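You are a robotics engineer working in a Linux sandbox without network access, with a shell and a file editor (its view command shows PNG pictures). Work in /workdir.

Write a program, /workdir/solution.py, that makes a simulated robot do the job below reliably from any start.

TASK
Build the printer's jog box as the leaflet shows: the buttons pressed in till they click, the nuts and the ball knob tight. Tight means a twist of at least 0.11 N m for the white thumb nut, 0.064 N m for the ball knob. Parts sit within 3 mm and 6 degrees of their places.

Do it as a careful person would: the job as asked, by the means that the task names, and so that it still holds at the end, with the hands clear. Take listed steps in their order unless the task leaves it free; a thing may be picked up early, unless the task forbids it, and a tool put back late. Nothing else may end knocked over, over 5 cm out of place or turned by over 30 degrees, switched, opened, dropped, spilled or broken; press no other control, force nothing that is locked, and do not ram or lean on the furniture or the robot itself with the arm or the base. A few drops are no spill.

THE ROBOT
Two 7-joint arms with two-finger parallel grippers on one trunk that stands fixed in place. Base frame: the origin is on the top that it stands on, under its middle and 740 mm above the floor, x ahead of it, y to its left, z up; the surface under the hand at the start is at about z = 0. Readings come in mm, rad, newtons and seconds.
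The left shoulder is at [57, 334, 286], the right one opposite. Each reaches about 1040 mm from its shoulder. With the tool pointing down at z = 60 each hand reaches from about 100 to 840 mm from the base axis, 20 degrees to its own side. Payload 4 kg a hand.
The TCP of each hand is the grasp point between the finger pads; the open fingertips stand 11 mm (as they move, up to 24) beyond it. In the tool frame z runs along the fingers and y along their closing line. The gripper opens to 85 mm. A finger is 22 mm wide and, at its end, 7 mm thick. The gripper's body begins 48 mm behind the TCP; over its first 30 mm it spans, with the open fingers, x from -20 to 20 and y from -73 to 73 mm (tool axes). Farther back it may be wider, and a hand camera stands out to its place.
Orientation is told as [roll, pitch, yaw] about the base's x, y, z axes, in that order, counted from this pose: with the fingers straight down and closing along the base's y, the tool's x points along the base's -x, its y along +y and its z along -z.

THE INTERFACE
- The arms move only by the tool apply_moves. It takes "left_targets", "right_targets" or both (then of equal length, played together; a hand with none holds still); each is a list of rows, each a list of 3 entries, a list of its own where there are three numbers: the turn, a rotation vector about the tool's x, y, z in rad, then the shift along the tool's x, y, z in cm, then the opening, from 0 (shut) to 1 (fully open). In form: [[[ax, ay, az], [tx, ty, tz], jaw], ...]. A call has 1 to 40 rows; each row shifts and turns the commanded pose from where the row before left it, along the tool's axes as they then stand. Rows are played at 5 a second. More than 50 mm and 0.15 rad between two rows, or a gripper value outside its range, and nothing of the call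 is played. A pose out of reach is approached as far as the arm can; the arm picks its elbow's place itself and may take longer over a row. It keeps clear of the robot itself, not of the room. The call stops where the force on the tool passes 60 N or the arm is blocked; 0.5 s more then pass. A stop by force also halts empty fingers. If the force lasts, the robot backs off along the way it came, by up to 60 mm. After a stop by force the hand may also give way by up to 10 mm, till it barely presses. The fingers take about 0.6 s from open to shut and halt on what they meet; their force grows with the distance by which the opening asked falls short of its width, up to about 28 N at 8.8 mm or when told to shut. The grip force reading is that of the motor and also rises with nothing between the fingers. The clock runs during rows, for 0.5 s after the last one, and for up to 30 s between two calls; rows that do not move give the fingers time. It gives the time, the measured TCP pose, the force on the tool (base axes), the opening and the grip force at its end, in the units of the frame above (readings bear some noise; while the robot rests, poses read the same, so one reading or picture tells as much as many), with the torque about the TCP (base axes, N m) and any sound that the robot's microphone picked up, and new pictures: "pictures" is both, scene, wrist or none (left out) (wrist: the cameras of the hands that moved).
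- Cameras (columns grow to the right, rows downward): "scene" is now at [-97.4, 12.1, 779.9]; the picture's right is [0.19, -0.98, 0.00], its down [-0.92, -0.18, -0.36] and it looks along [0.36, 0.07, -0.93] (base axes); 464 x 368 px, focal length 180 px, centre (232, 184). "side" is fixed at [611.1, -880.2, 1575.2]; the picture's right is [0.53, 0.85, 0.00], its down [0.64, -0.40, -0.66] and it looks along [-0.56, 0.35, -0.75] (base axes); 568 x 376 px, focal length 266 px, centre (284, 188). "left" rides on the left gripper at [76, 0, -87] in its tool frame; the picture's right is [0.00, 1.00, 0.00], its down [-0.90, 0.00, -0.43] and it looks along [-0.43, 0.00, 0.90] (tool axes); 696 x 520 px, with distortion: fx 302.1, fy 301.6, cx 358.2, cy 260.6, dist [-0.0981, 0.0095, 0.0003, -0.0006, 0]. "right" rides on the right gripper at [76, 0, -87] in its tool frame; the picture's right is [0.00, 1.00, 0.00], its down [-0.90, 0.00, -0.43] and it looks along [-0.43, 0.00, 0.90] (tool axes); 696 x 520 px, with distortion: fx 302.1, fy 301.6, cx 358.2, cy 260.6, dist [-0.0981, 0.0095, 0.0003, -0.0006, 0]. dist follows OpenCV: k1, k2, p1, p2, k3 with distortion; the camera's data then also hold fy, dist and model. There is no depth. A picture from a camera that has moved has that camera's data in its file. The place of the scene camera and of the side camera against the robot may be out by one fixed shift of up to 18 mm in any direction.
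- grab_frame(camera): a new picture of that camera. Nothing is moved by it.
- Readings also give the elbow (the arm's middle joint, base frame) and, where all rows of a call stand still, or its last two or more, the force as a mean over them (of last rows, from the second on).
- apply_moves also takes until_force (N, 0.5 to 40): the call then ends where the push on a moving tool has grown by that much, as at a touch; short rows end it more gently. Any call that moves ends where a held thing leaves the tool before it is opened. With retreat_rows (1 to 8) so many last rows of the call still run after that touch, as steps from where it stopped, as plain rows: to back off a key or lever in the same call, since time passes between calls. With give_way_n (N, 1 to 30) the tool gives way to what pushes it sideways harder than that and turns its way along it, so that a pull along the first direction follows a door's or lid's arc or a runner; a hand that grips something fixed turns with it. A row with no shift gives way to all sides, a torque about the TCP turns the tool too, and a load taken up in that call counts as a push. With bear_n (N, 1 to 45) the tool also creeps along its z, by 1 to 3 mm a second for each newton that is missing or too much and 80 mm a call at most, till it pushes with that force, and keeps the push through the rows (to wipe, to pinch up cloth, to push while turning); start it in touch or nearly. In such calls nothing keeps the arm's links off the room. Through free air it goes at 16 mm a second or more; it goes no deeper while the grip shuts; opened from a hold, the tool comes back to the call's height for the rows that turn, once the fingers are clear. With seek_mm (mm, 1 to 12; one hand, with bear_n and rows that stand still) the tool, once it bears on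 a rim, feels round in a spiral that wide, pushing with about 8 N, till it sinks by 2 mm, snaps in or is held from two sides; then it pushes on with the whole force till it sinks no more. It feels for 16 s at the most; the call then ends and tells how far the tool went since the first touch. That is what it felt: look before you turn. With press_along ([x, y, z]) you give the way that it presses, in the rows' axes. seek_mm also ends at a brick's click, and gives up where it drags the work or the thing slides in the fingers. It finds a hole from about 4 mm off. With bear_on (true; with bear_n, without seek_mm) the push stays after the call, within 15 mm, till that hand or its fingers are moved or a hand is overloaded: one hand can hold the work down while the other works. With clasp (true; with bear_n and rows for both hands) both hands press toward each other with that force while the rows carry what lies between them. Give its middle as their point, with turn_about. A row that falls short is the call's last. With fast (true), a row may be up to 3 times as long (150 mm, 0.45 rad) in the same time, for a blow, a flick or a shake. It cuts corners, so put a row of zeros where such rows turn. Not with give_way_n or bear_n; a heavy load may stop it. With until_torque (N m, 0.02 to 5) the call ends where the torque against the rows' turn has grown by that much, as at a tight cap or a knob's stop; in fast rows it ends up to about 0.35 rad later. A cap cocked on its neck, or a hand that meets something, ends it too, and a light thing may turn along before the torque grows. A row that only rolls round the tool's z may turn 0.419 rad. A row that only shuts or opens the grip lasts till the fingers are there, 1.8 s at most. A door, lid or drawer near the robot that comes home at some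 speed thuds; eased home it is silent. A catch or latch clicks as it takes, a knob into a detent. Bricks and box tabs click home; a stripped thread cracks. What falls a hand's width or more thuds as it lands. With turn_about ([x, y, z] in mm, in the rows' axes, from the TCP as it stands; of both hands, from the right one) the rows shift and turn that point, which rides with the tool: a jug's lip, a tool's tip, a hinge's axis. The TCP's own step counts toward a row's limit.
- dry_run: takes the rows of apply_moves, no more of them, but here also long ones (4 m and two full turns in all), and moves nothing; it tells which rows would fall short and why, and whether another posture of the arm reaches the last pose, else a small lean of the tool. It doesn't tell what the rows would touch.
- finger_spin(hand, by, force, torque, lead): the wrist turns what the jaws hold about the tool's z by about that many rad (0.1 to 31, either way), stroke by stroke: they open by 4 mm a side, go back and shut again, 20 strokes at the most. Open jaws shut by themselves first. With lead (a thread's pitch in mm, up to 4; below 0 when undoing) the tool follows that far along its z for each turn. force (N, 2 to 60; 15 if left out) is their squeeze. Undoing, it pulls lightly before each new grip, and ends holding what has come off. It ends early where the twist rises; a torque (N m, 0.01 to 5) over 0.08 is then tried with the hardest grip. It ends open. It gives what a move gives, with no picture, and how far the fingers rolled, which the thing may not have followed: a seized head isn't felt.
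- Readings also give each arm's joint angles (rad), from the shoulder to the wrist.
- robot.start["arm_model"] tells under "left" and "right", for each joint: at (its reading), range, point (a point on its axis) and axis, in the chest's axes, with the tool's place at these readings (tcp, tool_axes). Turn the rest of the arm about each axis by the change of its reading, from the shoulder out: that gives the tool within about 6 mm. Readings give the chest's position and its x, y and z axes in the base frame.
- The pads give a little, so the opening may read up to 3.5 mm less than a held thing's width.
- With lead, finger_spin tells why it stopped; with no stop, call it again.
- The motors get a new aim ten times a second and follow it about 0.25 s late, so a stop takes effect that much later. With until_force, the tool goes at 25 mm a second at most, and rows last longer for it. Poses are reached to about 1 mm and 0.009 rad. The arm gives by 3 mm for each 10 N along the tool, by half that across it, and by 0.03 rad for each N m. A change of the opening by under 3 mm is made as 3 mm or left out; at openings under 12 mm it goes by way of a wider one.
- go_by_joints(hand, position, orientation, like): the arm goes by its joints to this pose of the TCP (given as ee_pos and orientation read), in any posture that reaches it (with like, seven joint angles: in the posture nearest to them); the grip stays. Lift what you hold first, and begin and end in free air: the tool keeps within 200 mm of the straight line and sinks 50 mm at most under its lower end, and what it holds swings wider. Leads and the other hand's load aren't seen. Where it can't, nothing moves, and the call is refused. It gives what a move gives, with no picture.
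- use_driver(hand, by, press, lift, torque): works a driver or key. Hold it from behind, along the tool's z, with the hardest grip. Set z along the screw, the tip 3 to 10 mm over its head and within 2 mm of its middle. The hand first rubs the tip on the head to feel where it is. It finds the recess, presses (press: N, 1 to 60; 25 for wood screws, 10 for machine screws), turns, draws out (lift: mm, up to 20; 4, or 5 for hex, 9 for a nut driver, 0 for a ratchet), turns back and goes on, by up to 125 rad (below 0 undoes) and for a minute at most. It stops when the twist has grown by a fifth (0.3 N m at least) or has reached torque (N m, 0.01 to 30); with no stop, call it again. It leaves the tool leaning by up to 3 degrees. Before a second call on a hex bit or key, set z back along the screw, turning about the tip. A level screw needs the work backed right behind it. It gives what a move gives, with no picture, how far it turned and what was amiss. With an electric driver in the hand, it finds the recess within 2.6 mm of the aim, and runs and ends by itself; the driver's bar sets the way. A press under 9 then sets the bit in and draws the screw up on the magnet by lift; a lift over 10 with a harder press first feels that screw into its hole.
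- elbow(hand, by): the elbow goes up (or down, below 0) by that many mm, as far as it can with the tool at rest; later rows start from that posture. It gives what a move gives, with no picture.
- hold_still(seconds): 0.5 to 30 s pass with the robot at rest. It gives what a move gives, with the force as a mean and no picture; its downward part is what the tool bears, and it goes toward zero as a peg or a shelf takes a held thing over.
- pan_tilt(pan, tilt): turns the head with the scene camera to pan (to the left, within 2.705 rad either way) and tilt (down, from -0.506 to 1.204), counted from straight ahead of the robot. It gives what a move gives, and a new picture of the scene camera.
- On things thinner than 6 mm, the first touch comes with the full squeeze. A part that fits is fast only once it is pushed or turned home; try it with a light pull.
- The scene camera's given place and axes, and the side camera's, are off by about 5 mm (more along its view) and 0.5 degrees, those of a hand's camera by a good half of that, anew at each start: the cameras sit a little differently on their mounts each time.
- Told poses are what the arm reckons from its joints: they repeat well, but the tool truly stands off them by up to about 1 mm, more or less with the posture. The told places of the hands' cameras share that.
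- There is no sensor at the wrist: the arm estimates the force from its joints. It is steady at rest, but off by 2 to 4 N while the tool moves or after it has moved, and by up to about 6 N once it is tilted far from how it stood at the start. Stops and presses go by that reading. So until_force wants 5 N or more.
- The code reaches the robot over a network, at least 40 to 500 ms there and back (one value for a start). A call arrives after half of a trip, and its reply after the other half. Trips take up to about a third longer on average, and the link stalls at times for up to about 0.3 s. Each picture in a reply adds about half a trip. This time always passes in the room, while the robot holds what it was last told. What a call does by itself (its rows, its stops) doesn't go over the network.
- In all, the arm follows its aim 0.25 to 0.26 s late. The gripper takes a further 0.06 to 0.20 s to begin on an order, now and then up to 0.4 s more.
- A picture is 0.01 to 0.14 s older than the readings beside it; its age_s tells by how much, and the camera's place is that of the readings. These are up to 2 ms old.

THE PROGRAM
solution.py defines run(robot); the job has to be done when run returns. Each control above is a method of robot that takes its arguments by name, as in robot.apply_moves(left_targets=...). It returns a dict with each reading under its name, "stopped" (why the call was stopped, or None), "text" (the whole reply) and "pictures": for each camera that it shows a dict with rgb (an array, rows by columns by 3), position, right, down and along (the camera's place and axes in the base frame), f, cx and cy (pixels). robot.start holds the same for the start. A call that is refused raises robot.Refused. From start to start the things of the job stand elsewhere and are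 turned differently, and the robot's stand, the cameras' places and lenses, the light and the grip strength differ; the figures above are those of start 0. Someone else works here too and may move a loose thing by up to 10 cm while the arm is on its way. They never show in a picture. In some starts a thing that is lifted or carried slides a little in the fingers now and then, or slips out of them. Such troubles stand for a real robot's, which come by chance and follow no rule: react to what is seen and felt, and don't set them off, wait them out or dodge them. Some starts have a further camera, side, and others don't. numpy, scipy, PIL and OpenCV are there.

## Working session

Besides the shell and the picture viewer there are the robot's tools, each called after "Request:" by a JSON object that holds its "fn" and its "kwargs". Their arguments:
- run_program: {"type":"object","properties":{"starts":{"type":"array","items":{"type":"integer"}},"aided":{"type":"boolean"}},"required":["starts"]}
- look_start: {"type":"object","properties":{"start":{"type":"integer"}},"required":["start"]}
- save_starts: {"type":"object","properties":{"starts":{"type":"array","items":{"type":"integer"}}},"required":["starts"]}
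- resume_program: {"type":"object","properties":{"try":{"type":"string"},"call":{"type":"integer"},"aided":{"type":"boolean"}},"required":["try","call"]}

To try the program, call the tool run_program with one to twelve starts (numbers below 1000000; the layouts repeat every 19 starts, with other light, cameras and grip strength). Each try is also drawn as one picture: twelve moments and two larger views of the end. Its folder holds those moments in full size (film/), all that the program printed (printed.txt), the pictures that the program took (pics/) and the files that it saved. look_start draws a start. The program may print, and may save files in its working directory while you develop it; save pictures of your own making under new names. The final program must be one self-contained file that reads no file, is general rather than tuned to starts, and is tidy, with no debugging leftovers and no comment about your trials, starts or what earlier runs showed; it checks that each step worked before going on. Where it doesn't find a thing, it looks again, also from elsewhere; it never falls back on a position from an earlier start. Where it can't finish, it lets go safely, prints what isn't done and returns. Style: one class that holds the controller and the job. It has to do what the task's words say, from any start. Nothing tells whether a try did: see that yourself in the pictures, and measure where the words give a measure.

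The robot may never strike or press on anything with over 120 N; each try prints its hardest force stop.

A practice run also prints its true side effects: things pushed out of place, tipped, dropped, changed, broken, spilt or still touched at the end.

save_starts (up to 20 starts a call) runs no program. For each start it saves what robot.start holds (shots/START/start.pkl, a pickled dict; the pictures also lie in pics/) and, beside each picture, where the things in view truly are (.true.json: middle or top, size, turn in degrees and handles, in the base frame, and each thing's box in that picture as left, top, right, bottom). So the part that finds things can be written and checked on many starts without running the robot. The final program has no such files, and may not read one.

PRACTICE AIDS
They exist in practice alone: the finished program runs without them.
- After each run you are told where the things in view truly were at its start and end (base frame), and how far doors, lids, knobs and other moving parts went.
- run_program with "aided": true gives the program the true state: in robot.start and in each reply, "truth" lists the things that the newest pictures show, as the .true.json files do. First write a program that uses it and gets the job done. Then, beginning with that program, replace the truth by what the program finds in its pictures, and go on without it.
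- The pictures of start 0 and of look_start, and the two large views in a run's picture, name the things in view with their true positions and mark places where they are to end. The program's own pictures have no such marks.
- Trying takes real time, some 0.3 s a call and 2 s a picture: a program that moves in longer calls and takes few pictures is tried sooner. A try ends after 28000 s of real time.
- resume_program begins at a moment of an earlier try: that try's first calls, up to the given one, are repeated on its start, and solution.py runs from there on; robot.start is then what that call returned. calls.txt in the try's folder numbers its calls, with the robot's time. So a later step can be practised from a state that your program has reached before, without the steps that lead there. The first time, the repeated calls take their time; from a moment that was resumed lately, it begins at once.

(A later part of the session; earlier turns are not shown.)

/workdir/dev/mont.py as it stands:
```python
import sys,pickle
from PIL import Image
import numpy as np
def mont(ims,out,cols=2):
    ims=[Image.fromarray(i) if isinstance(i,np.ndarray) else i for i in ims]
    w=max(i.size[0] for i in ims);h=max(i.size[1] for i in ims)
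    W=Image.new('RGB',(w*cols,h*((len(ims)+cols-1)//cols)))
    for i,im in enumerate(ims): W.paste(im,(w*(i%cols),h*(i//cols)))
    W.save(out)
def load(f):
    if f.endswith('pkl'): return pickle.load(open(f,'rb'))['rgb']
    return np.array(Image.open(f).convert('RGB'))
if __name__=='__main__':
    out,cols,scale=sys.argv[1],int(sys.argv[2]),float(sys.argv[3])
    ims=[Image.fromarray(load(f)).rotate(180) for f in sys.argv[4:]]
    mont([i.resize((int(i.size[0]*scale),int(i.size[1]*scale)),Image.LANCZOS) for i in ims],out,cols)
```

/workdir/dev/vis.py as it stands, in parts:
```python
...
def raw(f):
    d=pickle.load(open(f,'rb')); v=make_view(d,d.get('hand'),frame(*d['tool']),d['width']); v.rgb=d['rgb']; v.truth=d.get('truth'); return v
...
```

```bash
cd /workdir; cat dev/vis.py dev/d1.py dev/d2.py dev/base.py
```

```text
import sys,pickle,os,glob,time
sys.path.insert(0,os.path.dirname(__file__))
from mont import *
for _f in sorted(glob.glob('/workdir/src/[a-e]_*.py')): exec(compile(open(_f).read(),_f,'exec'))
N={'ball knob':'ball','battery block':'battery','black push button':'black button','dust collar':'collar','green push button':'green button','jog box case':'case','joystick unit':'joystick','radio module':'radio','stop button':'stop button','white push button':'white button','white thumb nut':'nut','yellow push button':'yellow button','button panel':'panel','jog box leaflet':'leaflet','jog box parts board':'board'}
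def tpose(t): return frame([*t['centre'][:2],t['foot_top_z'][0]],turn([0,0,np.radians(t['yaw']+90)]))
def raw(f):
    d=pickle.load(open(f,'rb')); v=make_view(d,d.get('hand'),frame(*d['tool']),d['width']); v.rgb=d['rgb']; v.truth=d.get('truth'); return v
def load_views(fs,mount=np.zeros(6),gains=None):
    vs=[raw(f) for f in fs]
    if gains is None: gains=white_balance(vs)
    for v in vs: adjust(v,mount,gains); v.gains=gains
    return vs
def mounted(v,m):
    w=changed(v,pose=v.told@frame(m[:3],turn(m[3:6])))
    if len(m)>6: w.focal=v.focal*(1+m[6])
    return w
def draw(items,size=450,pad=1.25,v=None):
    v=v or items[0][2]; lines=[contour(*it,most=500) for it in items]
    P=np.concatenate([project(v,carry(it[1],it[0].corners)) for it in items]); c=(P.min(0)+P.max(0))/2; r=(P.max(0)-P.min(0)).max()/2*pad
    k=size/(2*r); M=np.array([[-k,0,size/2+k*c[0]],[0,-k,size/2+k*c[1]]])
    im=cv2.warpAffine(v.rgb if hasattr(v,'rgb') else v.smooth.astype(np.uint8),M,(size,size),flags=cv2.INTER_CUBIC)
    for l in lines:
        for p,o in zip(l.pixels,l.outer):
            q=M@[*p,1]; cv2.circle(im,(int(q[0]*16),int(q[1]*16)),12,(255,0,255) if o else (0,255,0),-1,cv2.LINE_AA,4)
    return im
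def resid(it,reach=2):
    l=contour(*it); o,w=nearest_edges(it[2],l,reach); g=w>0.5
    return len(o),round(g.mean(),2),round(float(np.median(abs(o[g]))),2)
PC=dict(board=(110,130,150),wood=(150,120,80),mat=(30,90,70),white=(255,255,255),black=(0,0,0),blue=(0,0,255),teal=(0,220,220),green=(0,255,0),yellow=(255,255,0),orange=(255,128,0),red=(255,0,0))
def paintmap(v):
    rest=1-sum(s/255 for s in v.shares.values())
    im=sum((s/255)[...,None]*np.array(PC[k]) for k,s in v.shares.items())+rest[...,None]*[255,0,255]
    return (im*v.clear[...,None]+(1-v.clear[...,None])*60).astype(np.uint8)[::-1,::-1]
def ortho(v,c,z,hx,hy,res=0.25,grid=10):
    Xs,Ys=np.meshgrid(np.arange(hx,-hx-1e-6,-res),np.arange(hy,-hy-1e-6,-res),indexing='ij')
    uv=project(v,np.stack([Xs+c[0],Ys+c[1],Xs*0+z],-1)).astype(np.float32)
    im=cv2.remap(v.rgb,uv[...,0],uv[...,1],cv2.INTER_CUBIC)
    if grid:
        for x in range(-int(hx//grid)*grid,int(hx)+1,grid):
            for y in range(-int(hy//grid)*grid,int(hy)+1,grid):
                cv2.circle(im,(int((hy-y)/res),int((hx-x)/res)),2 if x and y else 3,(255,0,0) if x and y else (0,0,255),-1)
    return im
from vis import *
S=kit_shapes()
def flat(x,y,z,a): return frame([x,y,z],turn([0,0,a]))
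def big(kind,views,z,xs,ys,yaws):
    b=S[kind]; poses=np.array([flat(x,y,z,a) for x in xs for y in ys for a in yaws])
    ps=climb(b,poses,views,np.array([15,15,0,0,0,.1]),rounds=8,batch=96)
    return ps[0]
for s in range(2,9):
    V={h:load_views([f'/workdir/runs/007_start{s}/s{k}{h}.pkl' for k in range(4)]) for h in 'lr'}; vs=V['l']+V['r']
    T={N[t['name']]:t for v in vs for t in v.truth if t['name'] in N}
    P={}
    for kind,z,xs,ys,yaws in [('board',0,range(240,420,40),range(-160,200,40),[0]),('panel',20,range(200,560,40),range(-400,500,40),[0]),('case',8,range(200,480,40),range(-300,300,40),[0]),('leaflet',0,range(440,600,40),range(-300,300,50),[0])]:
        t=time.time(); p=big(kind,vs,z,xs,ys,yaws); P[kind]=p
        print(s,kind,np.round(p[:3,3]),round(np.degrees(heading(p[:3,0])),1),T.get(kind,{}).get('centre'),T.get(kind,{}).get('yaw'),np.round(agreement(S[kind],p,vs),2),round(time.time()-t,1))
    ms={}
    for h in 'lr':
        t=time.time()
        def sc(x): return [(S[k],nudge(P[k],[x[6+3*i],x[7+3*i],0],[0,0,x[8+3*i]]),mounted(v,x[:6])) for v in V[h] for i,k in enumerate(('case','panel'))]
        x=fit(sc,[2,2,4,.005,.005,.005]+[3,3,.02]*2,[12,8,6,4,3,2,2],most=300); ms[h]=x[:6]
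        print('   ',h,np.round(x[:3],1),np.round(x[3:6]*1e3,1),np.round(sc(x)[0][1][:2,3],1),np.round(sc(x)[1][1][:2,3],1),round(time.time()-t,1))
    pickle.dump((P,ms),open(f'/tmp/big{s}.pkl','wb'))
from vis import *
S=kit_shapes()
KEY={'radio':('red',16),'battery':('teal',20),'joystick':('black',24),'nut':('white',12),'white button':('white',14),'green button':('green',14),'yellow button':('yellow',14),'black button':('black',14),'stop button':('red',15),'collar':('black',14),'ball':('orange',16)}
def seeds(kind,place):
    b=S[kind]; out=[]
    spins=[0] if kind not in('radio','battery','joystick') else np.arange(6)*np.pi/6
    axes=[Z]*(8 if len(spins)==1 else 2)+[[np.cos(a),np.sin(a),0.1] for a in np.arange(8)*np.pi/4]*(len(spins)==1)
    for i,ax in enumerate(axes):
        for sp in spins:
            R=turn(swing(Z,np.array(ax,float)))@turn([0,0,sp]); p=np.array(place)
            p[2]=(i%2)*8-(b.corners@R.T)[:,2].min()+(R@b.middle)[2]
            out.append(frame(p-R@b.middle,R))
    return np.array(out)
for s in [int(a) for a in sys.argv[1:]]:
    P,ms=pickle.load(open(f'/tmp/big{s}.pkl','rb'))
    vs=sum([load_views([f'/workdir/runs/007_start{s}/s{k}{h}.pkl' for k in range(4)],ms[h]) for h in 'lr'],[])
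    T=list({(t['name'],tuple(t['centre'])):t for v in vs for t in v.truth if N.get(t['name']) in KEY}.values())
    for v in vs: hide(v,S['leaflet'].solids,P['leaflet'],0)
    t0=time.time(); res=[]
    for kind,(paint,r) in KEY.items():
        pl,st=blobs(vs,paint,r,18)
        for p,q in list(zip(pl,st))[:8]:
            use=sorted([v for v in vs if sample(v.clear,project(v,p+[[0,0,0],[15,0,0],[-15,0,0],[0,15,0],[0,-15,0]])).min()>.5],key=lambda v:norm(v.pose[:3,3]-p))[:4]
            if not use: continue
            pose=climb(S[kind],seeds(kind,p),use,np.array([5,5,3,.2,.2,.2]),rounds=6,batch=48)[0]
            x=fit(lambda x:[(S[kind],nudge(pose,x[:3],x[3:]),v) for v in use],[2,2,2,.1,.1,.1],[3,2,2]); pose=nudge(pose,x[:3],x[3:])
            c=carry(pose,S[kind].middle); t=min(T,key=lambda t:norm(c[:2]-t['centre'][:2])); d=norm(c[:2]-t['centre'][:2])
            tag='OK ' if d<15 and N[t['name']]==kind else ('as '+N[t['name']] if d<25 else 'false')
            ar,fr=agreement(S[kind],pose,use)
            res.append((kind,tag,np.round(c),q,ar,fr,edge_support(S[kind],pose,use),len(use),d,np.degrees(angle_between(pose[:3,2],Z)),t['tilt']))
    print('start',s,round(time.time()-t0,1),'missing',[(t['name'],t['centre']) for t in T if not any(r[1]=='OK ' and norm(r[2][:2]-t['centre'][:2])<15 for r in res)])
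    for r in res:
        if (r[1]=='OK ' and (r[6]<0.5 or r[5]<0.5)) or (r[1]!='OK ' and r[6]*r[5]>0.15): print('  %-13s %-16s %-17s blob %.2f area %4.0f fr %.2f edge %.2f n%d d%.1f tilt %.0f/%d'%r)
import numpy as np, pickle, json
from scipy.spatial.transform import Rotation as Rot
R0=np.diag([-1.,1.,-1.]); Z=[0,0,0]
BASE={'left':np.array([60,330.]),'right':np.array([60,-330.])}
def rot(yaw=0,pitch=0,roll=0): return Rot.from_euler('xyz',[roll,pitch,yaw]).as_matrix()@R0
class B:
    def __init__(s,robot):
        s.r=robot; s.last=robot.start; s.jaw={h:min(1.0,s.last[h+'_grip_width']/85) for h in BASE}; s.aim={h:s.pose(h) for h in BASE}; s.v=True
    def pose(s,h):
        return np.array(s.last[h+'_ee_pos'],float), Rot.from_euler('xyz',s.last[h+'_orientation']).as_matrix()@R0
    def rows(s,h,p,R,step=40,astep=0.14,long=False,ease=True):
        p0,Ra=s.aim[h]; p=np.array(p,float)
        rv=Rot.from_matrix(Ra.T@R).as_rotvec()
        tw=0
        if long: tw=-2*np.pi*np.sign(rv[2])
        n=int(max(1,np.ceil(np.linalg.norm(p-p0)/step),np.ceil((np.linalg.norm(rv+[0,0,tw]))/astep)))
        w=np.ones(n)
        if ease and n>1: w=np.r_[0.4,np.ones(n-1),0.45,0.15]
        f=np.cumsum(w)/w.sum(); out=[];Rc=Ra;pc=p0
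        for a in f:
            Rn=Ra@Rot.from_rotvec(rv*a).as_matrix()@Rot.from_rotvec([0,0,tw*a]).as_matrix(); pn=p0+(p-p0)*a
            out.append([Rot.from_matrix(Rc.T@Rn).as_rotvec().tolist(),(Rc.T@(pn-pc)/10).tolist(),float(s.jaw[h])]); Rc,pc=Rn,pn
        return out
    def play(s,h,rows,**k):
        s.last=s.r.apply_moves(**{h+'_targets':rows},**k); return s.last
    def sync(s,h): s.aim[h]=s.pose(h)
    def go(s,h,p,R=None,jaw=None,step=40,astep=0.13,still=1,**k):
        if R is None: R=s.aim[h][1]
        if jaw is not None: s.jaw[h]=jaw
        p=np.array(p,float)
        rows=s.rows(h,p,R,step,astep,ease=not k)
        if Rot.from_matrix(s.aim[h][1].T@R).magnitude()>0.7 and len(rows)<=40:
            if 'short' in s.r.dry_run(**{h+'_targets':rows})['text']: rows=s.rows(h,p,R,step,astep,long=True)
        if not k: rows+=[[Z,Z,s.jaw[h]]]*still
        while len(rows)>40:
            s.play(h,rows[:40],**k); rows=rows[40:]
            if s.last['stopped']: break
        else: s.play(h,rows,**k)
        r=s.last; q,Q=s.pose(h); s.aim[h]=(p,R)
        bad=r['stopped'] or np.linalg.norm(q-p)>2.5 or Rot.from_matrix(Q@R.T).magnitude()>0.03
        if bad: s.sync(h)
        if s.v or bad: print('go',h,np.round(p,1),'err',np.round(q-p,1),np.round(Rot.from_matrix(Q@R.T).as_rotvec(),3),'F',r[h+'_ft_force'],'w',r[h+'_grip_width'],'t',r['t'],(r['stopped'] or '')[:70],r.get('sound',''))
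        return r
    def fine(s,h,p,R=None):
        if R is None: R=s.aim[h][1]
        p=np.array(p,float); s.go(h,p,R)
        for i in range(4):
            q,Q=s.pose(h)
            if np.linalg.norm((q-p)[:2])<0.35: break
            v=s.v; s.v=False; s.go(h,s.aim[h][0]+(p-q)*0.7,s.aim[h][1],still=0); s.v=v
    def grip(s,h,jaw):
        s.jaw[h]=jaw
        r=s.play(h,[[Z,Z,jaw]])
        if s.v: print('grip',h,round(jaw*85,1),r[h+'_grip_width'],r[h+'_grasp_force'],r[h+'_ft_force'],r['stopped'] or '')
        return r
    def snap(s,h,name):
        r=s.r.grab_frame(camera=h); pic=dict(r['pictures'][h]); pic['tool']=s.pose(h); pic['truth']=r.get('truth'); pic['width']=s.last[h+'_grip_width']; pic['hand']=h
        pickle.dump(pic,open(name+'.pkl','wb')); return pic
    def look(s,h,c,yaw,pitch,dist,off=-0.25,**k):
        R=rot(yaw,pitch); a=0.447+off; d=R@np.array([-np.sin(a),0,np.cos(a)])
        return s.go(h,np.array(c,float)-d*dist-R@np.array([76,0,-87.]),R,**k)
def tip(w): return float(np.interp(w,[0,12,25,40,55,70,85],[24.2,24.3,24,22.4,20,15.9,10.8]))
def say(r,h,tag):
    t=r['text'].split('\n'); ex=[l for l in t if not l.startswith(('left_','right_','chest','head','t:','left joints','right joints'))]
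    print(tag,'t',r['t'],r[h+'_ee_pos'],r[h+'_orientation'],'F',r[h+'_ft_force'],'M',r[h+'_moment'],'w',r[h+'_grip_width'],r[h+'_grasp_force'],'|',' | '.join(ex)[:420])
def truth(b,h,name):
    p=b.snap(h,'t_%s_%d'%(name.replace(' ','_'),b.last['t']))
    for t in p['truth'] or []:
        if name in t['name']: print('   TRUTH',{k:v for k,v in t.items() if k not in('size','box')})
def pick(b,h,c,foot,tipz,w,yaw,up=150,op=12):
    z=foot+tipz+tip(w)
    b.go(h,[c[0],c[1],up],rot(yaw),jaw=(w+op)/85); b.go(h,[c[0],c[1],z+15]); b.fine(h,[c[0],c[1],z]); r=b.grip(h,0); say(r,h,'gripped'); b.go(h,[c[0],c[1],up],step=25)
    return z-foot
def lower(b,h,c,z0,z1,yaw,up=150,force=6):
    b.go(h,[c[0],c[1],up],rot(yaw),step=30); b.fine(h,[c[0],c[1],z0]); say(b.last,h,'over')
    r=b.go(h,b.aim[h][0]+[0,0,z1-z0],step=1.0,until_force=force); say(r,h,'lowered to %.1f'%z1); return r
def seek(b,h,n=10,mm=4):
    r=b.play(h,[[Z,Z,b.jaw[h]]]*2,bear_n=n,seek_mm=mm); b.sync(h); say(r,h,'seek'); return r
def release(b,h,w,up=150):
    b.grip(h,w/85); p=b.aim[h][0]; b.go(h,[p[0],p[1],up])
def press(b,h,c,top,force,depth=15):
    b.go(h,[c[0],c[1],top+24+12],jaw=0); b.go(h,[c[0],c[1],top+24+2])
    r=b.go(h,[c[0],c[1],top+24-depth],step=1.0,until_force=force); say(r,h,'press top=%.1f'%(r[h+'_ee_pos'][2]-24.2)); return r
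```

```bash
cd /workdir; cat dev/e4.py dev/e5.py; cat runs/006_start0/printed.txt | cut -c1-330 | head -90
```

```text
def run(robot):
    b=B(robot); h='left'; b.v=False; pi=np.pi
    b.go('right',[400,-300,300],rot())
    # radio with a leaning tool
    yaw=np.radians(83); lean=0.6; R=rot(yaw+pi,-lean); c=np.array([155,425,0.])
    zt=R[:,2]; print(zt)
    p=c+[0,0,8.0]-zt*24
    b.go(h,[300,430,250],rot(yaw+pi),jaw=40/85)
    b.go(h,p-zt*60,R); b.fine(h,p); say(b.grip(h,0),h,'radio'); b.go(h,p+[0,0,40]); 
    d=np.array([180,105,0]);b.go(h,p+d+[0,0,40]); say(b.go(h,p+d+[0,0,-3],step=1.0,until_force=6),h,'put'); b.grip(h,40/85); b.go(h,b.aim[h][0]-zt*80)
    truth(b,h,'radio')
    g=pick(b,h,(335,530),0,3.5,26,yaw+pi)
    b.go(h,[340,300,170]);r=lower(b,h,(340,36),20+g+3,20+g-3.2,pi); 
    if r['stopped']: seek(b,h)
    release(b,h,32,100); truth(b,h,'radio'); press(b,h,(340,36),25,8); b.go(h,[340,36,170]); truth(b,h,'radio')
    # battery
    b.go(h,[330,200,200],rot(pi)); R=rot(np.radians(-87),0)
    b.go('left',[420,420,260],rot(pi/2))
    h='right'; b.go(h,[330,0,260],rot(np.radians(-87)))
    g=pick(b,h,(206,297),8,5,34,np.radians(-87),up=170)
    b.go(h,[300,100,170]);r=lower(b,h,(340,92+1.5),20+g+3,20+g-4.5,pi)
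    if r['stopped']: seek(b,h)
    release(b,h,40,100); truth(b,h,'battery'); press(b,h,(340,92),29,8); b.go(h,[340,92,170]); truth(b,h,'battery')
    g=pick(b,h,(267,335),8,17,42,np.radians(-107),up=190)
    r=lower(b,h,(340,160),20+g+3,20+g-10,pi,up=190)
    if r['ee_pos' if 0 else h+'_ee_pos'][2]>20+g-4: seek(b,h)
    release(b,h,50,190); truth(b,h,'joystick')
    b.go(h,[400,-300,300],rot(pi/2))
    h='left'
    g=pick(b,h,(465,350),20,8,14,pi/2,up=190); truth(b,h,'panel')
    b.go(h,[398,100,190],step=15); truth(b,h,'panel')
    b.fine(h,[398,100,68+g]); truth(b,h,'panel')
    r=lower(b,h,(398,100),67+g,52+g,pi/2,up=68+g); truth(b,h,'panel')
    if r[h+'_ee_pos'][2]>57+g: seek(b,h); truth(b,h,'panel')
    release(b,h,26,190); truth(b,h,'panel')
    b.go(h,[400,400,300])
def run(robot):
    b=B(robot); h='right'; b.v=False; pi=np.pi; C=np.array([345,94.])
    def spin(tag,**k):
        r=robot.finger_spin(hand=h,**k); b.last=r; b.sync(h); b.jaw[h]=r[h+'_grip_width']/85; say(r,h,tag); return r
    b.go(h,[400,-150,200],rot(-pi/2))
    b.look(h,[*C,59],-pi/2+0.0,0,200); b.snap(h,'p0')
    for k,(n,s) in enumerate([((408,-74),C+[51,-96]),((452,-90),C+[-51,96])]):
        yaw=-pi/2 if k==0 else pi/2+0.3
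        g=pick(b,h,n,8,3,24,yaw,up=130); b.snap(h,'nuthold%d'%k)
        b.go(h,[*s,130]); b.fine(h,[*s,68+g]); b.snap(h,'nutover%d'%k)
        r=b.go(h,b.aim[h][0]+[0,0,-9],step=1.0,until_force=6); say(r,h,'nut down, bottom %.1f'%(r[h+'_ee_pos'][2]-g)); truth(b,h,'nut')
        for i in range(3):
            r=spin('spin',by=20 if k==0 else 31,torque=0.16,lead=1.0,force=15); truth(b,h,'t')
            if 'twist' in r['text'] or 'tight' in r['text']: break
        release(b,h,40,130)
    for k,(c,foot,hole,off) in enumerate([((293,-135),8,(-34,-82),0),((296,-309),0,(-34,-41),1.5)]):
        yaw=pi/2 if k==0 else -pi/2
        s=C+hole+[0,off]
        g=pick(b,h,c,foot,11,28,yaw,up=140); b.snap(h,'buthold%d'%k)
        b.go(h,[*s,140]); b.fine(h,[*s,62+g]); b.snap(h,'butover%d'%k)
        r=b.go(h,b.aim[h][0]+[0,0,-12.5],step=1.0,until_force=6); say(r,h,'button down, bottom %.1f'%(r[h+'_ee_pos'][2]-g)); truth(b,h,'push')
        if r[h+'_ee_pos'][2]-g>57: seek(b,h)
        release(b,h,34,115); truth(b,h,'push')
        for f in (8,16,30):
            r=press(b,h,s,80,f,14)
            if 'click' in r['text']: break
        b.go(h,[*s,130]); truth(b,h,'push')
    yaw=-pi/2; s=C+[0,60]
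    g=pick(b,h,(462,-331),0,2,32,yaw,up=150); b.go(h,[*s,150]); b.fine(h,[*s,93+g]); b.snap(h,'colover')
    r=b.go(h,b.aim[h][0]+[0,0,-33],step=2.0,until_force=6); say(r,h,'collar down, bottom %.1f'%(r[h+'_ee_pos'][2]-g)); truth(b,h,'collar')
    release(b,h,40,150); truth(b,h,'collar')
    g=pick(b,h,(501,-203),0,6,34,0.0,up=150); b.snap(h,'ballhold'); b.go(h,[*s,150],rot(yaw)); b.fine(h,[*s,93+g]); b.snap(h,'ballover')
    r=b.go(h,b.aim[h][0]+[0,0,-13],step=1.0,until_force=6); say(r,h,'ball down, bottom %.1f'%(r[h+'_ee_pos'][2]-g)); truth(b,h,'ball')
    for i in range(3):
        r=spin('spin',by=31,torque=0.1,lead=1.0,force=15); truth(b,h,'ball')
        if 'twist' in r['text'] or 'tight' in r['text']: break
    release(b,h,50,180); truth(b,h,'')
gripped t 229.3 [409.0, -74.3, 35.1] [0.002, -0.002, -1.569] F [-1.3, -2.2, 1.2] M [0.35, -0.16, 0.02] w 23.7 28.0 | 
go right [395.9  -1.4  85.8] err [ 0.2 -0.4  5.3] [-0.002 -0.002  0.002] F [-0.6, -0.5, 1.4] w 23.7 t 237.3 stopped in row 7 (right hand): the force on the tool changed by as muc 
nut down, bottom 64.1 t 237.3 [396.1, -1.8, 91.1] [0.002, -0.002, -1.569] F [-0.6, -0.5, 1.4] M [0.04, -0.12, 0.28] w 23.7 27.8 | stopped in row 7 (right hand): the force on the tool changed by as much as was asked; the commanded pose now lies on the row's line, as far along as the tool got
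   TRUTH {'name': 'white thumb nut', 'centre': [396.0, -2.0, 71.0], 'yaw': 71.0, 'tilt': 0, 'foot_top_z': [64.0, 78.0]}
   TRUTH {'name': 'white thumb nut', 'centre': [452.0, -90.0, 15.0], 'yaw': 29.0, 'tilt': 0, 'foot_top_z': [8.0, 22.0]}
spin t 300.0 [396.5, -2.0, 89.0] [0.007, -0.004, 0.345] F [-0.2, -1.4, 0.0] M [0.14, -0.05, 0.12] w 35.5 0.0 | fingers rolled: 16.93 | strokes: 6
   TRUTH {'name': 'joystick unit', 'centre': [344.0, 154.0, 51.0], 'yaw': 0.0, 'tilt': 0, 'foot_top_z': [12.0, 90.0]}
   TRUTH {'name': 'battery block', 'centre': [224.0, 299.0, 17.0], 'yaw': -142.0, 'tilt': 0, 'foot_top_z': [8.0, 25.0]}
   TRUTH {'name': 'button panel', 'centre': [345.0, 94.0, 67.0], 'yaw': -90.0, 'tilt': 0, 'foot_top_z': [54.0, 79.0]}
   TRUTH {'name': 'dust collar', 'centre': [462.0, -331.0, 6.0], 'yaw': -13.0, 'tilt': 0, 'foot_top_z': [0.0, 12.0]}
   TRUTH {'name': 'white thumb nut', 'centre': [396.0, -2.0, 69.0], 'yaw': -178.0, 'tilt': 0, 'foot_top_z': [62.0, 76.0]}
   TRUTH {'name': 'white thumb nut', 'centre': [452.0, -90.0, 15.0], 'yaw': 29.0, 'tilt': 0, 'foot_top_z': [8.0, 22.0]}
   TRUTH {'name': 'white push button', 'centre': [144.0, -44.0, 14.0], 'yaw': -134.0, 'tilt': 0, 'foot_top_z': [0.0, 29.0]}
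   TRUTH {'name': 'green push button', 'centre': [296.0, -309.0, 14.0], 'yaw': -59.0, 'tilt': 0, 'foot_top_z': [0.0, 29.0]}
   TRUTH {'name': 'yellow push button', 'centre': [293.0, -135.0, 22.0], 'yaw': -49.0, 'tilt': 0, 'foot_top_z': [8.0, 37.0]}
   TRUTH {'name': 'black push button', 'centre': [170.0, -134.0, 14.0], 'yaw': -116.0, 'tilt': 0, 'foot_top_z': [0.0, 29.0]}
   TRUTH {'name': 'black push button', 'centre': [62.0, -104.0, 14.0], 'yaw': -149.0, 'tilt': 0, 'foot_top_z': [0.0, 29.0]}
   TRUTH {'name': 'stop button', 'centre': [254.0, -218.0, 28.0], 'yaw': 22.0, 'tilt': 0, 'foot_top_z': [8.0, 49.0]}
   TRUTH {'name': 'jog box parts board', 'centre': [340.0, 100.0, 10.0], 'yaw': -90.0, 'tilt': 0, 'foot_top_z': [0.0, 20.0]}
spin t 370.4 [395.5, -2.3, 87.8] [-0.004, -0.005, 0.344] F [-0.4, -1.6, -0.5] M [0.15, -0.18, 0.16] w 35.5 0.1 | fingers rolled: 15.708 | strokes: 6
   TRUTH {'name': 'joystick unit', 'centre': [344.0, 154.0, 51.0], 'yaw': 0.0, 'tilt': 0, 'foot_top_z': [12.0, 90.0]}
   TRUTH {'name': 'battery block', 'centre': [224.0, 299.0, 17.0], 'yaw': -142.0, 'tilt': 0, 'foot_top_z': [8.0, 25.0]}
   TRUTH {'name': 'button panel', 'centre': [344.0, 94.0, 67.0], 'yaw': -90.0, 'tilt': 0, 'foot_top_z': [54.0, 79.0]}
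   TRUTH {'name': 'dust collar', 'centre': [462.0, -331.0, 6.0], 'yaw': -13.0, 'tilt': 0, 'foot_top_z': [0.0, 12.0]}
   TRUTH {'name': 'white thumb nut', 'centre': [395.0, -3.0, 66.0], 'yaw': 4.0, 'tilt': 0, 'foot_top_z': [59.0, 73.0]}
   TRUTH {'name': 'white thumb nut', 'centre': [452.0, -90.0, 15.0], 'yaw': 29.0, 'tilt': 0, 'foot_top_z': [8.0, 22.0]}
   TRUTH {'name': 'white push button', 'centre': [144.0, -44.0, 14.0], 'yaw': -134.0, 'tilt': 0, 'foot_top_z': [0.0, 29.0]}
   TRUTH {'name': 'green push button', 'centre': [296.0, -309.0, 14.0], 'yaw': -59.0, 'tilt': 0, 'foot_top_z': [0.0, 29.0]}
   TRUTH {'name': 'yellow push button', 'centre': [293.0, -135.0, 22.0], 'yaw': -49.0, 'tilt': 0, 'foot_top_z': [8.0, 37.0]}
   TRUTH {'name': 'black push button', 'centre': [170.0, -134.0, 14.0], 'yaw': -116.0, 'tilt': 0, 'foot_top_z': [0.0, 29.0]}
   TRUTH {'name': 'black push button', 'centre': [62.0, -104.0, 14.0], 'yaw': -149.0, 'tilt': 0, 'foot_top_z': [0.0, 29.0]}
   TRUTH {'name': 'stop button', 'centre': [254.0, -218.0, 28.0], 'yaw': 22.0, 'tilt': 0, 'foot_top_z': [8.0, 49.0]}
   TRUTH {'name': 'jog box parts board', 'centre': [340.0, 100.0, 10.0], 'yaw': -90.0, 'tilt': 0, 'foot_top_z': [0.0, 20.0]}
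spin t 392.9 [394.6, -2.3, 87.8] [-0.005, -0.002, 2.299] F [-0.6, -1.1, -1.4] M [0.14, -0.1, 0.09] w 35.5 0.0 | fingers rolled: 1.065 | strokes: 3 | stopped: the twist at the wrist rose to the torque asked for
   TRUTH {'name': 'joystick unit', 'centre': [344.0, 154.0, 51.0], 'yaw': 0.0, 'tilt': 0, 'foot_top_z': [12.0, 90.0]}
   TRUTH {'name': 'battery block', 'centre': [224.0, 299.0, 17.0], 'yaw': -142.0, 'tilt': 0, 'foot_top_z': [8.0, 25.0]}
   TRUTH {'name': 'button panel', 'centre': [344.0, 94.0, 67.0], 'yaw': -90.0, 'tilt': 0, 'foot_top_z': [54.0, 79.0]}
   TRUTH {'name': 'dust collar', 'centre': [462.0, -331.0, 6.0], 'yaw': -13.0, 'tilt': 0, 'foot_top_z': [0.0, 12.0]}
   TRUTH {'name': 'white thumb nut', 'centre': [395.0, -3.0, 66.0], 'yaw': -63.0, 'tilt': 0, 'foot_top_z': [59.0, 73.0]}
   TRUTH {'name': 'white thumb nut', 'centre': [452.0, -90.0, 15.0], 'yaw': 29.0, 'tilt': 0, 'foot_top_z': [8.0, 22.0]}
   TRUTH {'name': 'white push button', 'centre': [144.0, -44.0, 14.0], 'yaw': -134.0, 'tilt': 0, 'foot_top_z': [0.0, 29.0]}
   TRUTH {'name': 'green push button', 'centre': [296.0, -309.0, 14.0], 'yaw': -59.0, 'tilt': 0, 'foot_top_z': [0.0, 29.0]}
   TRUTH {'name': 'yellow push button', 'centre': [293.0, -135.0, 22.0], 'yaw': -49.0, 'tilt': 0, 'foot_top_z': [8.0, 37.0]}
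   TRUTH {'name': 'black push button', 'centre': [170.0, -134.0, 14.0], 'yaw': -116.0, 'tilt': 0, 'foot_top_z': [0.0, 29.0]}
   TRUTH {'name': 'black push button', 'centre': [62.0, -104.0, 14.0], 'yaw': -149.0, 'tilt': 0, 'foot_top_z': [0.0, 29.0]}
   TRUTH {'name': 'stop button', 'centre': [254.0, -218.0, 28.0], 'yaw': 22.0, 'tilt': 0, 'foot_top_z': [8.0, 49.0]}
   TRUTH {'name': 'jog box parts board', 'centre': [340.0, 100.0, 10.0], 'yaw': -90.0, 'tilt': 0, 'foot_top_z': [0.0, 20.0]}
gripped t 404.6 [452.8, -90.1, 34.9] [-0.003, 0.002, 1.873] F [-0.6, 0.9, -0.4] M [-0.19, -0.14, 0.1] w 23.7 27.8 | 
go right [294.4 191.   86.1] err [ 0.  -0.7  4.7] [0.004 0.    0.002] F [-0.6, -2.6, 1.3] w 23.3 t 416.6 stopped in row 8 (right hand): the force on the tool changed by as muc 
nut down, bottom 63.8 t 416.6 [294.4, 190.3, 90.8] [-0.001, -0.004, 1.873] F [-0.6, -2.6, 1.3] M [0.5, -0.04, 0.1] w 23.3 27.9 | stopped in row 8 (right hand): the force on the tool changed by as much as was asked; the commanded pose now lies on the row's line, as far along as the tool got
   TRUTH {'name': 'white thumb nut', 'centre': [395.0, -2.0, 66.0], 'yaw': -63.0, 'tilt': 0, 'foot_top_z': [59.0, 73.0]}
   TRUTH {'name': 'white thumb nut', 'centre': [294.0, 191.0, 71.0], 'yaw': 30.0, 'tilt': 0, 'foot_top_z': [64.0, 78.0]}
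spin t 486.6 [294.6, 191.0, 87.9] [0.01, -0.007, 0.995] F [-0.4, -2.7, -0.3] M [0.53, -0.09, 0.1] w 35.5 0.0 | fingers rolled: 16.581 | strokes: 6
   TRUTH {'name': 'joystick unit', 'centre': [346.0, 154.0, 51.0], 'yaw': -1.0, 'tilt': 0, 'foot_top_z': [12.0, 90.0]}
   TRUTH {'name': 'battery block', 'centre': [224.0, 299.0, 17.0], 'yaw': -142.0, 'tilt': 0, 'foot_top_z': [8.0, 25.0]}
   TRUTH {'name': 'button panel', 'centre': [344.0, 95.0, 67.0], 'yaw': -91.0, 'tilt': 0, 'foot_top_z': [54.0, 79.0]}
   TRUTH {'name': 'dust collar', 'centre': [462.0, -331.0, 6.0], 'yaw': -13.0, 'tilt': 0, 'foot_top_z': [0.0, 12.0]}
   TRUTH {'name': 'white thumb nut', 'centre': [395.0, -2.0, 66.0], 'yaw': -63.0, 'tilt': 0, 'foot_top_z': [59.0, 73.0]}
   TRUTH {'name': 'white thumb nut', 'centre': [294.0, 191.0, 69.0], 'yaw': 161.0, 'tilt': 0, 'foot_top_z': [62.0, 76.0]}
   TRUTH {'name': 'white push button', 'centre': [144.0, -44.0, 14.0], 'yaw': -134.0, 'tilt': 0, 'foot_top_z': [0.0, 29.0]}
   TRUTH {'name': 'green push button', 'centre': [296.0, -309.0, 14.0], 'yaw': -59.0, 'tilt': 0, 'foot_top_z': [0.0, 29.0]}
   TRUTH {'name': 'yellow push button', 'centre': [293.0, -135.0, 22.0], 'yaw': -49.0, 'tilt': 0, 'foot_top_z': [8.0, 37.0]}
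   TRUTH {'name': 'black push button', 'centre': [170.0, -134.0, 14.0], 'yaw': -116.0, 'tilt': 0, 'foot_top_z': [0.0, 29.0]}
   TRUTH {'name': 'black push button', 'centre': [62.0, -104.0, 14.0], 'yaw': -149.0, 'tilt': 0, 'foot_top_z': [0.0, 29.0]}
   TRUTH {'name': 'stop button', 'centre': [254.0, -218.0, 28.0], 'yaw': 22.0, 'tilt': 0, 'foot_top_z': [8.0, 49.0]}
   TRUTH {'name': 'jog box parts board', 'centre': [340.0, 100.0, 10.0], 'yaw': -90.0, 'tilt': 0, 'foot_top_z': [0.0, 20.0]}
spin t 557.0 [294.5, 191.5, 85.7] [0.0, -0.01, 0.993] F [-0.4, -2.7, -1.5] M [0.37, -0.2, 0.27] w 35.5 0.0 | fingers rolled: 15.708 | strokes: 6
   TRUTH {'name': 'joystick unit', 'centre': [345.0, 154.0, 51.0], 'yaw': -1.0, 'tilt': 0, 'foot_top_z': [12.0, 90.0]}
   TRUTH {'name': 'battery block', 'centre': [224.0, 299.0, 17.0], 'yaw': -142.0, 'tilt': 0, 'foot_top_z': [8.0, 25.0]}
   TRUTH {'name': 'button panel', 'centre': [344.0, 95.0, 67.0], 'yaw': -91.0, 'tilt': 0, 'foot_top_z': [54.0, 79.0]}
   TRUTH {'name': 'dust collar', 'centre': [462.0, -331.0, 6.0], 'yaw': -13.0, 'tilt': 0, 'foot_top_z': [0.0, 12.0]}
   TRUTH {'name': 'white thumb nut', 'centre': [394.0, -2.0, 66.0], 'yaw': -63.0, 'tilt': 0, 'foot_top_z': [59.0, 73.0]}
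   TRUTH {'name': 'white thumb nut', 'centre': [294.0, 191.0, 66.0], 'yaw': -18.0, 'tilt': 0, 'foot_top_z': [59.0, 73.0]}
   TRUTH {'name': 'white push button', 'centre': [144.0, -44.0, 14.0], 'yaw': -134.0, 'tilt': 0, 'foot_top_z': [0.0, 29.0]}
   TRUTH {'name': 'green push button', 'centre': [296.0, -309.0, 14.0], 'yaw': -59.0, 'tilt': 0, 'foot_top_z': [0.0, 29.0]}
   TRUTH {'name': 'yellow push button', 'centre': [293.0, -135.0, 22.0], 'yaw': -49.0, 'tilt': 0, 'foot_top_z': [8.0, 37.0]}
   TRUTH {'name': 'black push button', 'centre': [170.0, -134.0, 14.0], 'yaw': -116.0, 'tilt': 0, 'foot_top_z': [0.0, 29.0]}
   TRUTH {'name': 'black push button', 'centre': [62.0, -104.0, 14.0], 'yaw': -149.0, 'tilt': 0, 'foot_top_z': [0.0, 29.0]}
   TRUTH {'name': 'stop button', 'centre': [254.0, -218.0, 28.0], 'yaw': 22.0, 'tilt': 0, 'foot_top_z': [8.0, 49.0]}
   TRUTH {'name': 'jog box parts board', 'centre': [340.0, 100.0, 10.0], 'yaw': -90.0, 'tilt': 0, 'foot_top_z': [0.0, 20.0]}
spin t 579.5 [293.9, 191.5, 85.6] [-0.01, 0.002, 2.712] F [0.0, -1.0, -0.8] M [0.15, 0.05, -0.02] w 35.5 0.2 | fingers rolled: 1.239 | strokes: 3 | stopped: the twist at the wrist rose to the torque asked for
   TRUTH {'name': 'joystick unit', 'centre': [345.0, 154.0, 51.0], 'yaw': -1.0, 'tilt': 0, 'foot_top_z': [12.0, 90.0]}
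   TRUTH {'name': 'battery block', 'centre': [224.0, 299.0, 17.0], 'yaw': -142.0, 'tilt': 0, 'foot_top_z': [8.0, 25.0]}
   TRUTH {'name': 'button panel', 'centre': [344.0, 95.0, 67.0], 'yaw': -91.0, 'tilt': 0, 'foot_top_z': [54.0, 79.0]}
   TRUTH {'name': 'dust collar', 'centre': [462.0, -331.0, 6.0], 'yaw': -13.0, 'tilt': 0, 'foot_top_z': [0.0, 12.0]}
   TRUTH {'name': 'white thumb nut', 'centre': [394.0, -2.0, 66.0], 'yaw': -63.0, 'tilt': 0, 'foot_top_z': [59.0, 73.0]}
   TRUTH {'name': 'white thumb nut', 'centre': [294.0, 191.0, 66.0], 'yaw': -99.0, 'tilt': 0, 'foot_top_z': [59.0, 73.0]}
   TRUTH {'name': 'white push button', 'centre': [144.0, -44.0, 14.0], 'yaw': -134.0, 'tilt': 0, 'foot_top_z': [0.0, 29.0]}
   TRUTH {'name': 'green push button', 'centre': [296.0, -309.0, 14.0], 'yaw': -59.0, 'tilt': 0, 'foot_top_z': [0.0, 29.0]}
   TRUTH {'name': 'yellow push button', 'centre': [293.0, -135.0, 22.0], 'yaw': -49.0, 'tilt': 0, 'foot_top_z': [8.0, 37.0]}
```

View /workdir/start0/pics/000_side.png

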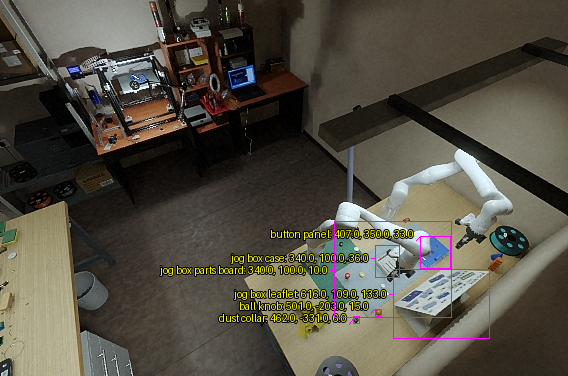

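```bash
cd /workdir; grep -v TRUTH runs/006_start0/printed.txt | cut -c1-400 | tail -42; ls runs/004_start0 runs/005_start0 runs/006_start0 runs/007_start2; cat dev/mont.py
```

```text
nut down, bottom 64.1 t 237.3 [396.1, -1.8, 91.1] [0.002, -0.002, -1.569] F [-0.6, -0.5, 1.4] M [0.04, -0.12, 0.28] w 23.7 27.8 | stopped in row 7 (right hand): the force on the tool changed by as much as was asked; the commanded pose now lies on the row's line, as far along as the tool got
spin t 300.0 [396.5, -2.0, 89.0] [0.007, -0.004, 0.345] F [-0.2, -1.4, 0.0] M [0.14, -0.05, 0.12] w 35.5 0.0 | fingers rolled: 16.93 | strokes: 6
spin t 370.4 [395.5, -2.3, 87.8] [-0.004, -0.005, 0.344] F [-0.4, -1.6, -0.5] M [0.15, -0.18, 0.16] w 35.5 0.1 | fingers rolled: 15.708 | strokes: 6
spin t 392.9 [394.6, -2.3, 87.8] [-0.005, -0.002, 2.299] F [-0.6, -1.1, -1.4] M [0.14, -0.1, 0.09] w 35.5 0.0 | fingers rolled: 1.065 | strokes: 3 | stopped: the twist at the wrist rose to the torque asked for
gripped t 404.6 [452.8, -90.1, 34.9] [-0.003, 0.002, 1.873] F [-0.6, 0.9, -0.4] M [-0.19, -0.14, 0.1] w 23.7 27.8 | 
go right [294.4 191.   86.1] err [ 0.  -0.7  4.7] [0.004 0.    0.002] F [-0.6, -2.6, 1.3] w 23.3 t 416.6 stopped in row 8 (right hand): the force on the tool changed by as muc 
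nut down, bottom 63.8 t 416.6 [294.4, 190.3, 90.8] [-0.001, -0.004, 1.873] F [-0.6, -2.6, 1.3] M [0.5, -0.04, 0.1] w 23.3 27.9 | stopped in row 8 (right hand): the force on the tool changed by as much as was asked; the commanded pose now lies on the row's line, as far along as the tool got
spin t 486.6 [294.6, 191.0, 87.9] [0.01, -0.007, 0.995] F [-0.4, -2.7, -0.3] M [0.53, -0.09, 0.1] w 35.5 0.0 | fingers rolled: 16.581 | strokes: 6
spin t 557.0 [294.5, 191.5, 85.7] [0.0, -0.01, 0.993] F [-0.4, -2.7, -1.5] M [0.37, -0.2, 0.27] w 35.5 0.0 | fingers rolled: 15.708 | strokes: 6
spin t 579.5 [293.9, 191.5, 85.6] [-0.01, 0.002, 2.712] F [0.0, -1.0, -0.8] M [0.15, 0.05, -0.02] w 35.5 0.2 | fingers rolled: 1.239 | strokes: 3 | stopped: the twist at the wrist rose to the torque asked for
gripped t 592.7 [293.1, -135.6, 42.4] [-0.002, -0.002, 1.571] F [-0.7, -2.4, -0.1] M [0.37, -0.24, -0.01] w 27.8 28.1 | 
go right [310.9  12.6  84.5] err [0.5 0.  8.7] [ 0.002 -0.002  0.   ] F [0.3, -0.8, 2.6] w 27.8 t 604.0 stopped in row 7 (right hand): the force on the tool changed by as muc 
button down, bottom 58.5 t 604.0 [311.4, 12.6, 93.2] [-0.002, -0.002, 1.571] F [0.3, -0.8, 2.6] M [-0.01, 0.18, 0.22] w 27.8 28.1 | stopped in row 7 (right hand): the force on the tool changed by as much as was asked; the commanded pose now lies on the row's line, as far along as the tool got
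seek t 609.2 [308.1, 12.0, 83.0] [0.0, 0.002, 1.573] F [0.0, -0.8, 1.4] M [0.39, -0.2, 0.28] w 27.8 27.7 | the right tool went since the first touch: [-3.5, -1.1, -10.4] | stopped in row 2 (right hand): it sank and bears again, or is held from two sides; the commanded pose is now the measured one
go right [311.  12.  90.] err [ 0.5 -0.2  4.7] [0. 0. 0.] F [-1.1, -2.0, 2.8] w 0.0 t 617.9 stopped in row 16 (right hand): the force on the tool changed by as mu 
press top=70.5 t 617.9 [311.5, 11.8, 94.7] [0.0, 0.002, 1.573] F [-1.1, -2.0, 2.8] M [0.29, -0.21, 0.09] w 0.0 20.9 | stopped in row 16 (right hand): the force on the tool changed by as much as was asked; the commanded pose now lies on the row's line, as far along as the tool got
go right [311.  12.  90.] err [-0.1  0.2  3.5] [ 0.002  0.    -0.   ] F [-0.9, -4.6, 9.2] w 0.0 t 623.7  
press top=69.3 t 623.7 [310.9, 12.2, 93.5] [0.0, 0.0, 1.573] F [-0.9, -4.6, 9.2] M [0.17, 0.22, 0.11] w 0.0 17.9 | heard: snap
go right [311.  12. 116.] err [-0.6 -0.5 -4. ] [ 0.    -0.002  0.   ] F [0.7, -2.6, -1.0] w 0.0 t 624.7  
go right [311.  12.  90.] err [0.5 0.6 3.5] [-0.     0.002 -0.   ] F [-1.1, -2.7, 8.8] w 0.0 t 629.5  
press top=69.3 t 629.5 [311.5, 12.6, 93.5] [0.0, 0.0, 1.573] F [-1.1, -2.7, 8.8] M [0.04, -0.04, -0.01] w 0.0 17.3 | 
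go right [311.  12. 130.] err [-0.7 -0.4 -3.4] [ 0.    -0.002  0.   ] F [0.9, -0.7, -2.1] w 0.0 t 630.5  
gripped t 641.0 [296.4, -308.9, 33.6] [-0.004, -0.002, -1.572] F [-0.2, -2.1, 0.9] M [0.26, -0.11, 0.19] w 27.8 27.7 | 
go right [309.6  54.6  84.5] err [ 1.  -0.1  7.6] [-0.002  0.004 -0.001] F [-0.9, -1.1, 1.0] w 27.8 t 653.6 stopped in row 7 (right hand): the force on the tool changed by as muc 
button down, bottom 57.4 t 653.6 [310.6, 54.5, 92.1] [-0.004, -0.002, -1.572] F [-0.9, -1.1, 1.0] M [0.08, -0.27, 0.06] w 27.8 28.1 | stopped in row 7 (right hand): the force on the tool changed by as much as was asked; the commanded pose now lies on the row's line, as far along as the tool got
seek t 657.4 [310.4, 54.0, 82.8] [0.0, 0.002, -1.574] F [-2.7, -2.5, 1.6] M [0.15, -0.47, 0.12] w 27.8 27.9 | the right tool went since the first touch: [-0.1, -1.0, -9.0] | stopped in row 2 (right hand): it sank and bears again, or is held from two sides; the commanded pose is now the measured one
go right [311.   54.5  90. ] err [0.2 0.9 4.9] [-0.002  0.    -0.   ] F [0.2, -2.6, 3.0] w 0.0 t 665.5 stopped in row 16 (right hand): the force on the tool changed by as mu 
press top=70.7 t 665.5 [311.2, 55.4, 94.9] [0.0, 0.0, -1.574] F [0.2, -2.6, 3.0] M [0.34, 0.12, -0.02] w 0.0 18.3 | stopped in row 16 (right hand): the force on the tool changed by as much as was asked; the commanded pose now lies on the row's line, as far along as the tool got
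go right [311.   54.5  90. ] err [0.2 0.  4.4] [ 0.005 -0.004 -0.   ] F [-2.0, -1.4, 10.3] w 0.0 t 671.3  
press top=70.2 t 671.3 [311.2, 54.5, 94.4] [0.004, 0.005, -1.574] F [-2.0, -1.4, 10.3] M [0.0, -0.24, 0.08] w 0.0 18.8 | 
go right [311.   54.5 116. ] err [-0.5 -0.7 -4.4] [-0.003  0.004  0.   ] F [0.1, -1.2, -2.3] w 0.0 t 672.3  
go right [311.   54.5  90. ] err [0.7 1.  4.2] [-0.    -0.002 -0.   ] F [-1.4, -3.7, 11.7] w 0.0 t 677.1  
press top=70.0 t 677.1 [311.7, 55.5, 94.2] [0.002, 0.002, -1.574] F [-1.4, -3.7, 11.7] M [0.22, 0.05, 0.0] w 0.0 17.9 | 
go right [311.   54.5 130. ] err [-0.5 -0.9 -4.9] [0.    0.002 0.   ] F [-1.3, -2.9, -1.2] w 0.0 t 678.1  
gripped t 687.2 [461.9, -331.0, 26.1] [0.0, 0.0, -1.567] F [-0.6, -1.8, -0.4] M [0.22, -0.1, -0.02] w 31.1 28.0 | 
collar down, bottom 60.6 t 701.7 [344.2, 154.1, 85.9] [0.0, 0.0, -1.567] F [-0.1, -1.2, -0.2] M [0.05, -0.21, 0.08] w 31.1 27.9 | 
gripped t 715.4 [501.0, -202.9, 28.9] [0.0, 0.002, -0.002] F [-0.5, -1.0, 0.4] M [0.26, -0.2, 0.11] w 33.7 27.6 | 
go right [345. 154. 109.] err [0.3 0.4 9.7] [-0.     0.002  0.006] F [-1.8, -0.6, 1.6] w 33.7 t 725.3 stopped in row 9 (right hand): the force on the tool changed by as muc 
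ball down, bottom 89.7 t 725.3 [345.3, 154.4, 118.7] [-0.002, 0.0, -1.565] F [-1.8, -0.6, 1.6] M [0.08, -0.17, 0.22] w 33.7 28.3 | stopped in row 9 (right hand): the force on the tool changed by as much as was asked; the commanded pose now lies on the row's line, as far along as the tool got
spin t 790.1 [343.9, 153.8, 116.7] [-0.012, -0.012, 0.882] F [0.8, -1.5, 0.2] M [0.34, 0.09, 0.0] w 48.8 0.1 | fingers rolled: 16.406 | strokes: 6
spin t 849.8 [341.7, 154.4, 117.9] [-0.017, -0.011, 0.873] F [-1.3, -1.9, -1.1] M [0.09, -0.31, 0.07] w 48.5 0.1 | fingers rolled: 12.566 | strokes: 5
spin t 888.8 [342.6, 153.8, 117.5] [-0.01, 0.021, 3.086] F [0.2, -2.5, -0.1] M [0.23, 0.14, 0.21] w 48.8 0.1 | fingers rolled: 4.712 | strokes: 4 | stopped: the twist at the wrist rose to the torque asked for
runs/004_start0:
ball0.pkl
ball1.pkl
ball2.pkl
bat0.pkl
bat1.pkl
bat2.pkl
bat3.pkl
cal0.pkl
cal1.pkl
cal10.pkl
cal11.pkl
cal12.pkl
cal13.pkl
cal14.pkl
cal15.pkl
cal2.pkl
cal3.pkl
cal4.pkl
cal5.pkl
cal6.pkl
cal7.pkl
cal8.pkl
cal9.pkl
calls.txt
calr0.pkl
calr1.pkl
calr10.pkl
calr11.pkl
calr2.pkl
calr3.pkl
calr4.pkl
calr5.pkl
calr6.pkl
calr7.pkl
calr8.pkl
calr9.pkl
col0.pkl
col1.pkl
col2.pkl
film
film.png
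grip0.pkl
grip1.pkl
grip2.pkl
joy0.pkl
joy1.pkl
joy2.pkl
joyt0.pkl
joyt1.pkl
joyt2.pkl
nut0.pkl
nut1.pkl
nut2.pkl
pics
printed.txt
rad0.pkl
rad1.pkl
rad2.pkl
rad3.pkl
solution.py
stop0.pkl
stop1.pkl
stop2.pkl
yel0.pkl
yel1.pkl
yel2.pkl

runs/005_start0:
calls.txt
film
film.png
pics
printed.txt
solution.py
t_battery_117.pkl
t_battery_125.pkl
t_joystick_159.pkl
t_panel_175.pkl
t_panel_180.pkl
t_panel_185.pkl
t_panel_192.pkl
t_panel_205.pkl
t_panel_208.pkl
t_radio_32.pkl
t_radio_72.pkl
t_radio_78.pkl

runs/006_start0:
ballhold.pkl
ballover.pkl
buthold0.pkl
buthold1.pkl
butover0.pkl
butover1.pkl
calls.txt
colover.pkl
film
film.png
nuthold0.pkl
nuthold1.pkl
nutover0.pkl
nutover1.pkl
p0.pkl
pics
printed.txt
solution.py
t__891.pkl
t_ball_725.pkl
t_ball_790.pkl
t_ball_849.pkl
t_ball_888.pkl
t_collar_701.pkl
t_collar_704.pkl
t_nut_237.pkl
t_nut_416.pkl
t_push_604.pkl
t_push_611.pkl
t_push_630.pkl
t_push_653.pkl
t_push_659.pkl
t_push_678.pkl
t_t_300.pkl
t_t_370.pkl
t_t_392.pkl
t_t_486.pkl
t_t_557.pkl
t_t_579.pkl

runs/007_start2:
calls.txt
film
film.png
pics
printed.txt
s0l.pkl
s0r.pkl
s1l.pkl
s1r.pkl
s2l.pkl
s2r.pkl
s3l.pkl
s3r.pkl
solution.py
import sys,pickle
from PIL import Image
import numpy as np
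def mont(ims,out,cols=2):
    ims=[Image.fromarray(i) if isinstance(i,np.ndarray) else i for i in ims]
    w=max(i.size[0] for i in ims);h=max(i.size[1] for i in ims)
    W=Image.new('RGB',(w*cols,h*((len(ims)+cols-1)//cols)))
    for i,im in enumerate(ims): W.paste(im,(w*(i%cols),h*(i//cols)))
    W.save(out)
def load(f):
    if f.endswith('pkl'): return pickle.load(open(f,'rb'))['rgb']
    return np.array(Image.open(f).convert('RGB'))
if __name__=='__main__':
    out,cols,scale=sys.argv[1],int(sys.argv[2]),float(sys.argv[3])
    ims=[Image.fromarray(load(f)).rotate(180) for f in sys.argv[4:]]
    mont([i.resize((int(i.size[0]*scale),int(i.size[1]*scale)),Image.LANCZOS) for i in ims],out,cols)
```

```bash
cd /workdir; cat > /tmp/m.py <<'E'
import sys; sys.path.insert(0,'dev')
from vis import *
ims=[raw(f'runs/007_start7/s{k}{h}.pkl').rgb[::-1,::-1] for h in 'lr' for k in range(4)]
ims=[cv2.resize(i,None,fx=.7,fy=.7,interpolation=cv2.INTER_AREA) for i in ims]
cv2.imwrite('/tmp/a.png',np.vstack([np.hstack(ims[:4]),np.hstack(ims[4:])])[...,::-1])
E
rm -f /tmp/a.png; python /tmp/m.py; ls -la /tmp/a.png
```

```text
-rw-r--r-- 1 agent agent 2020422 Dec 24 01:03 /tmp/a.png
```

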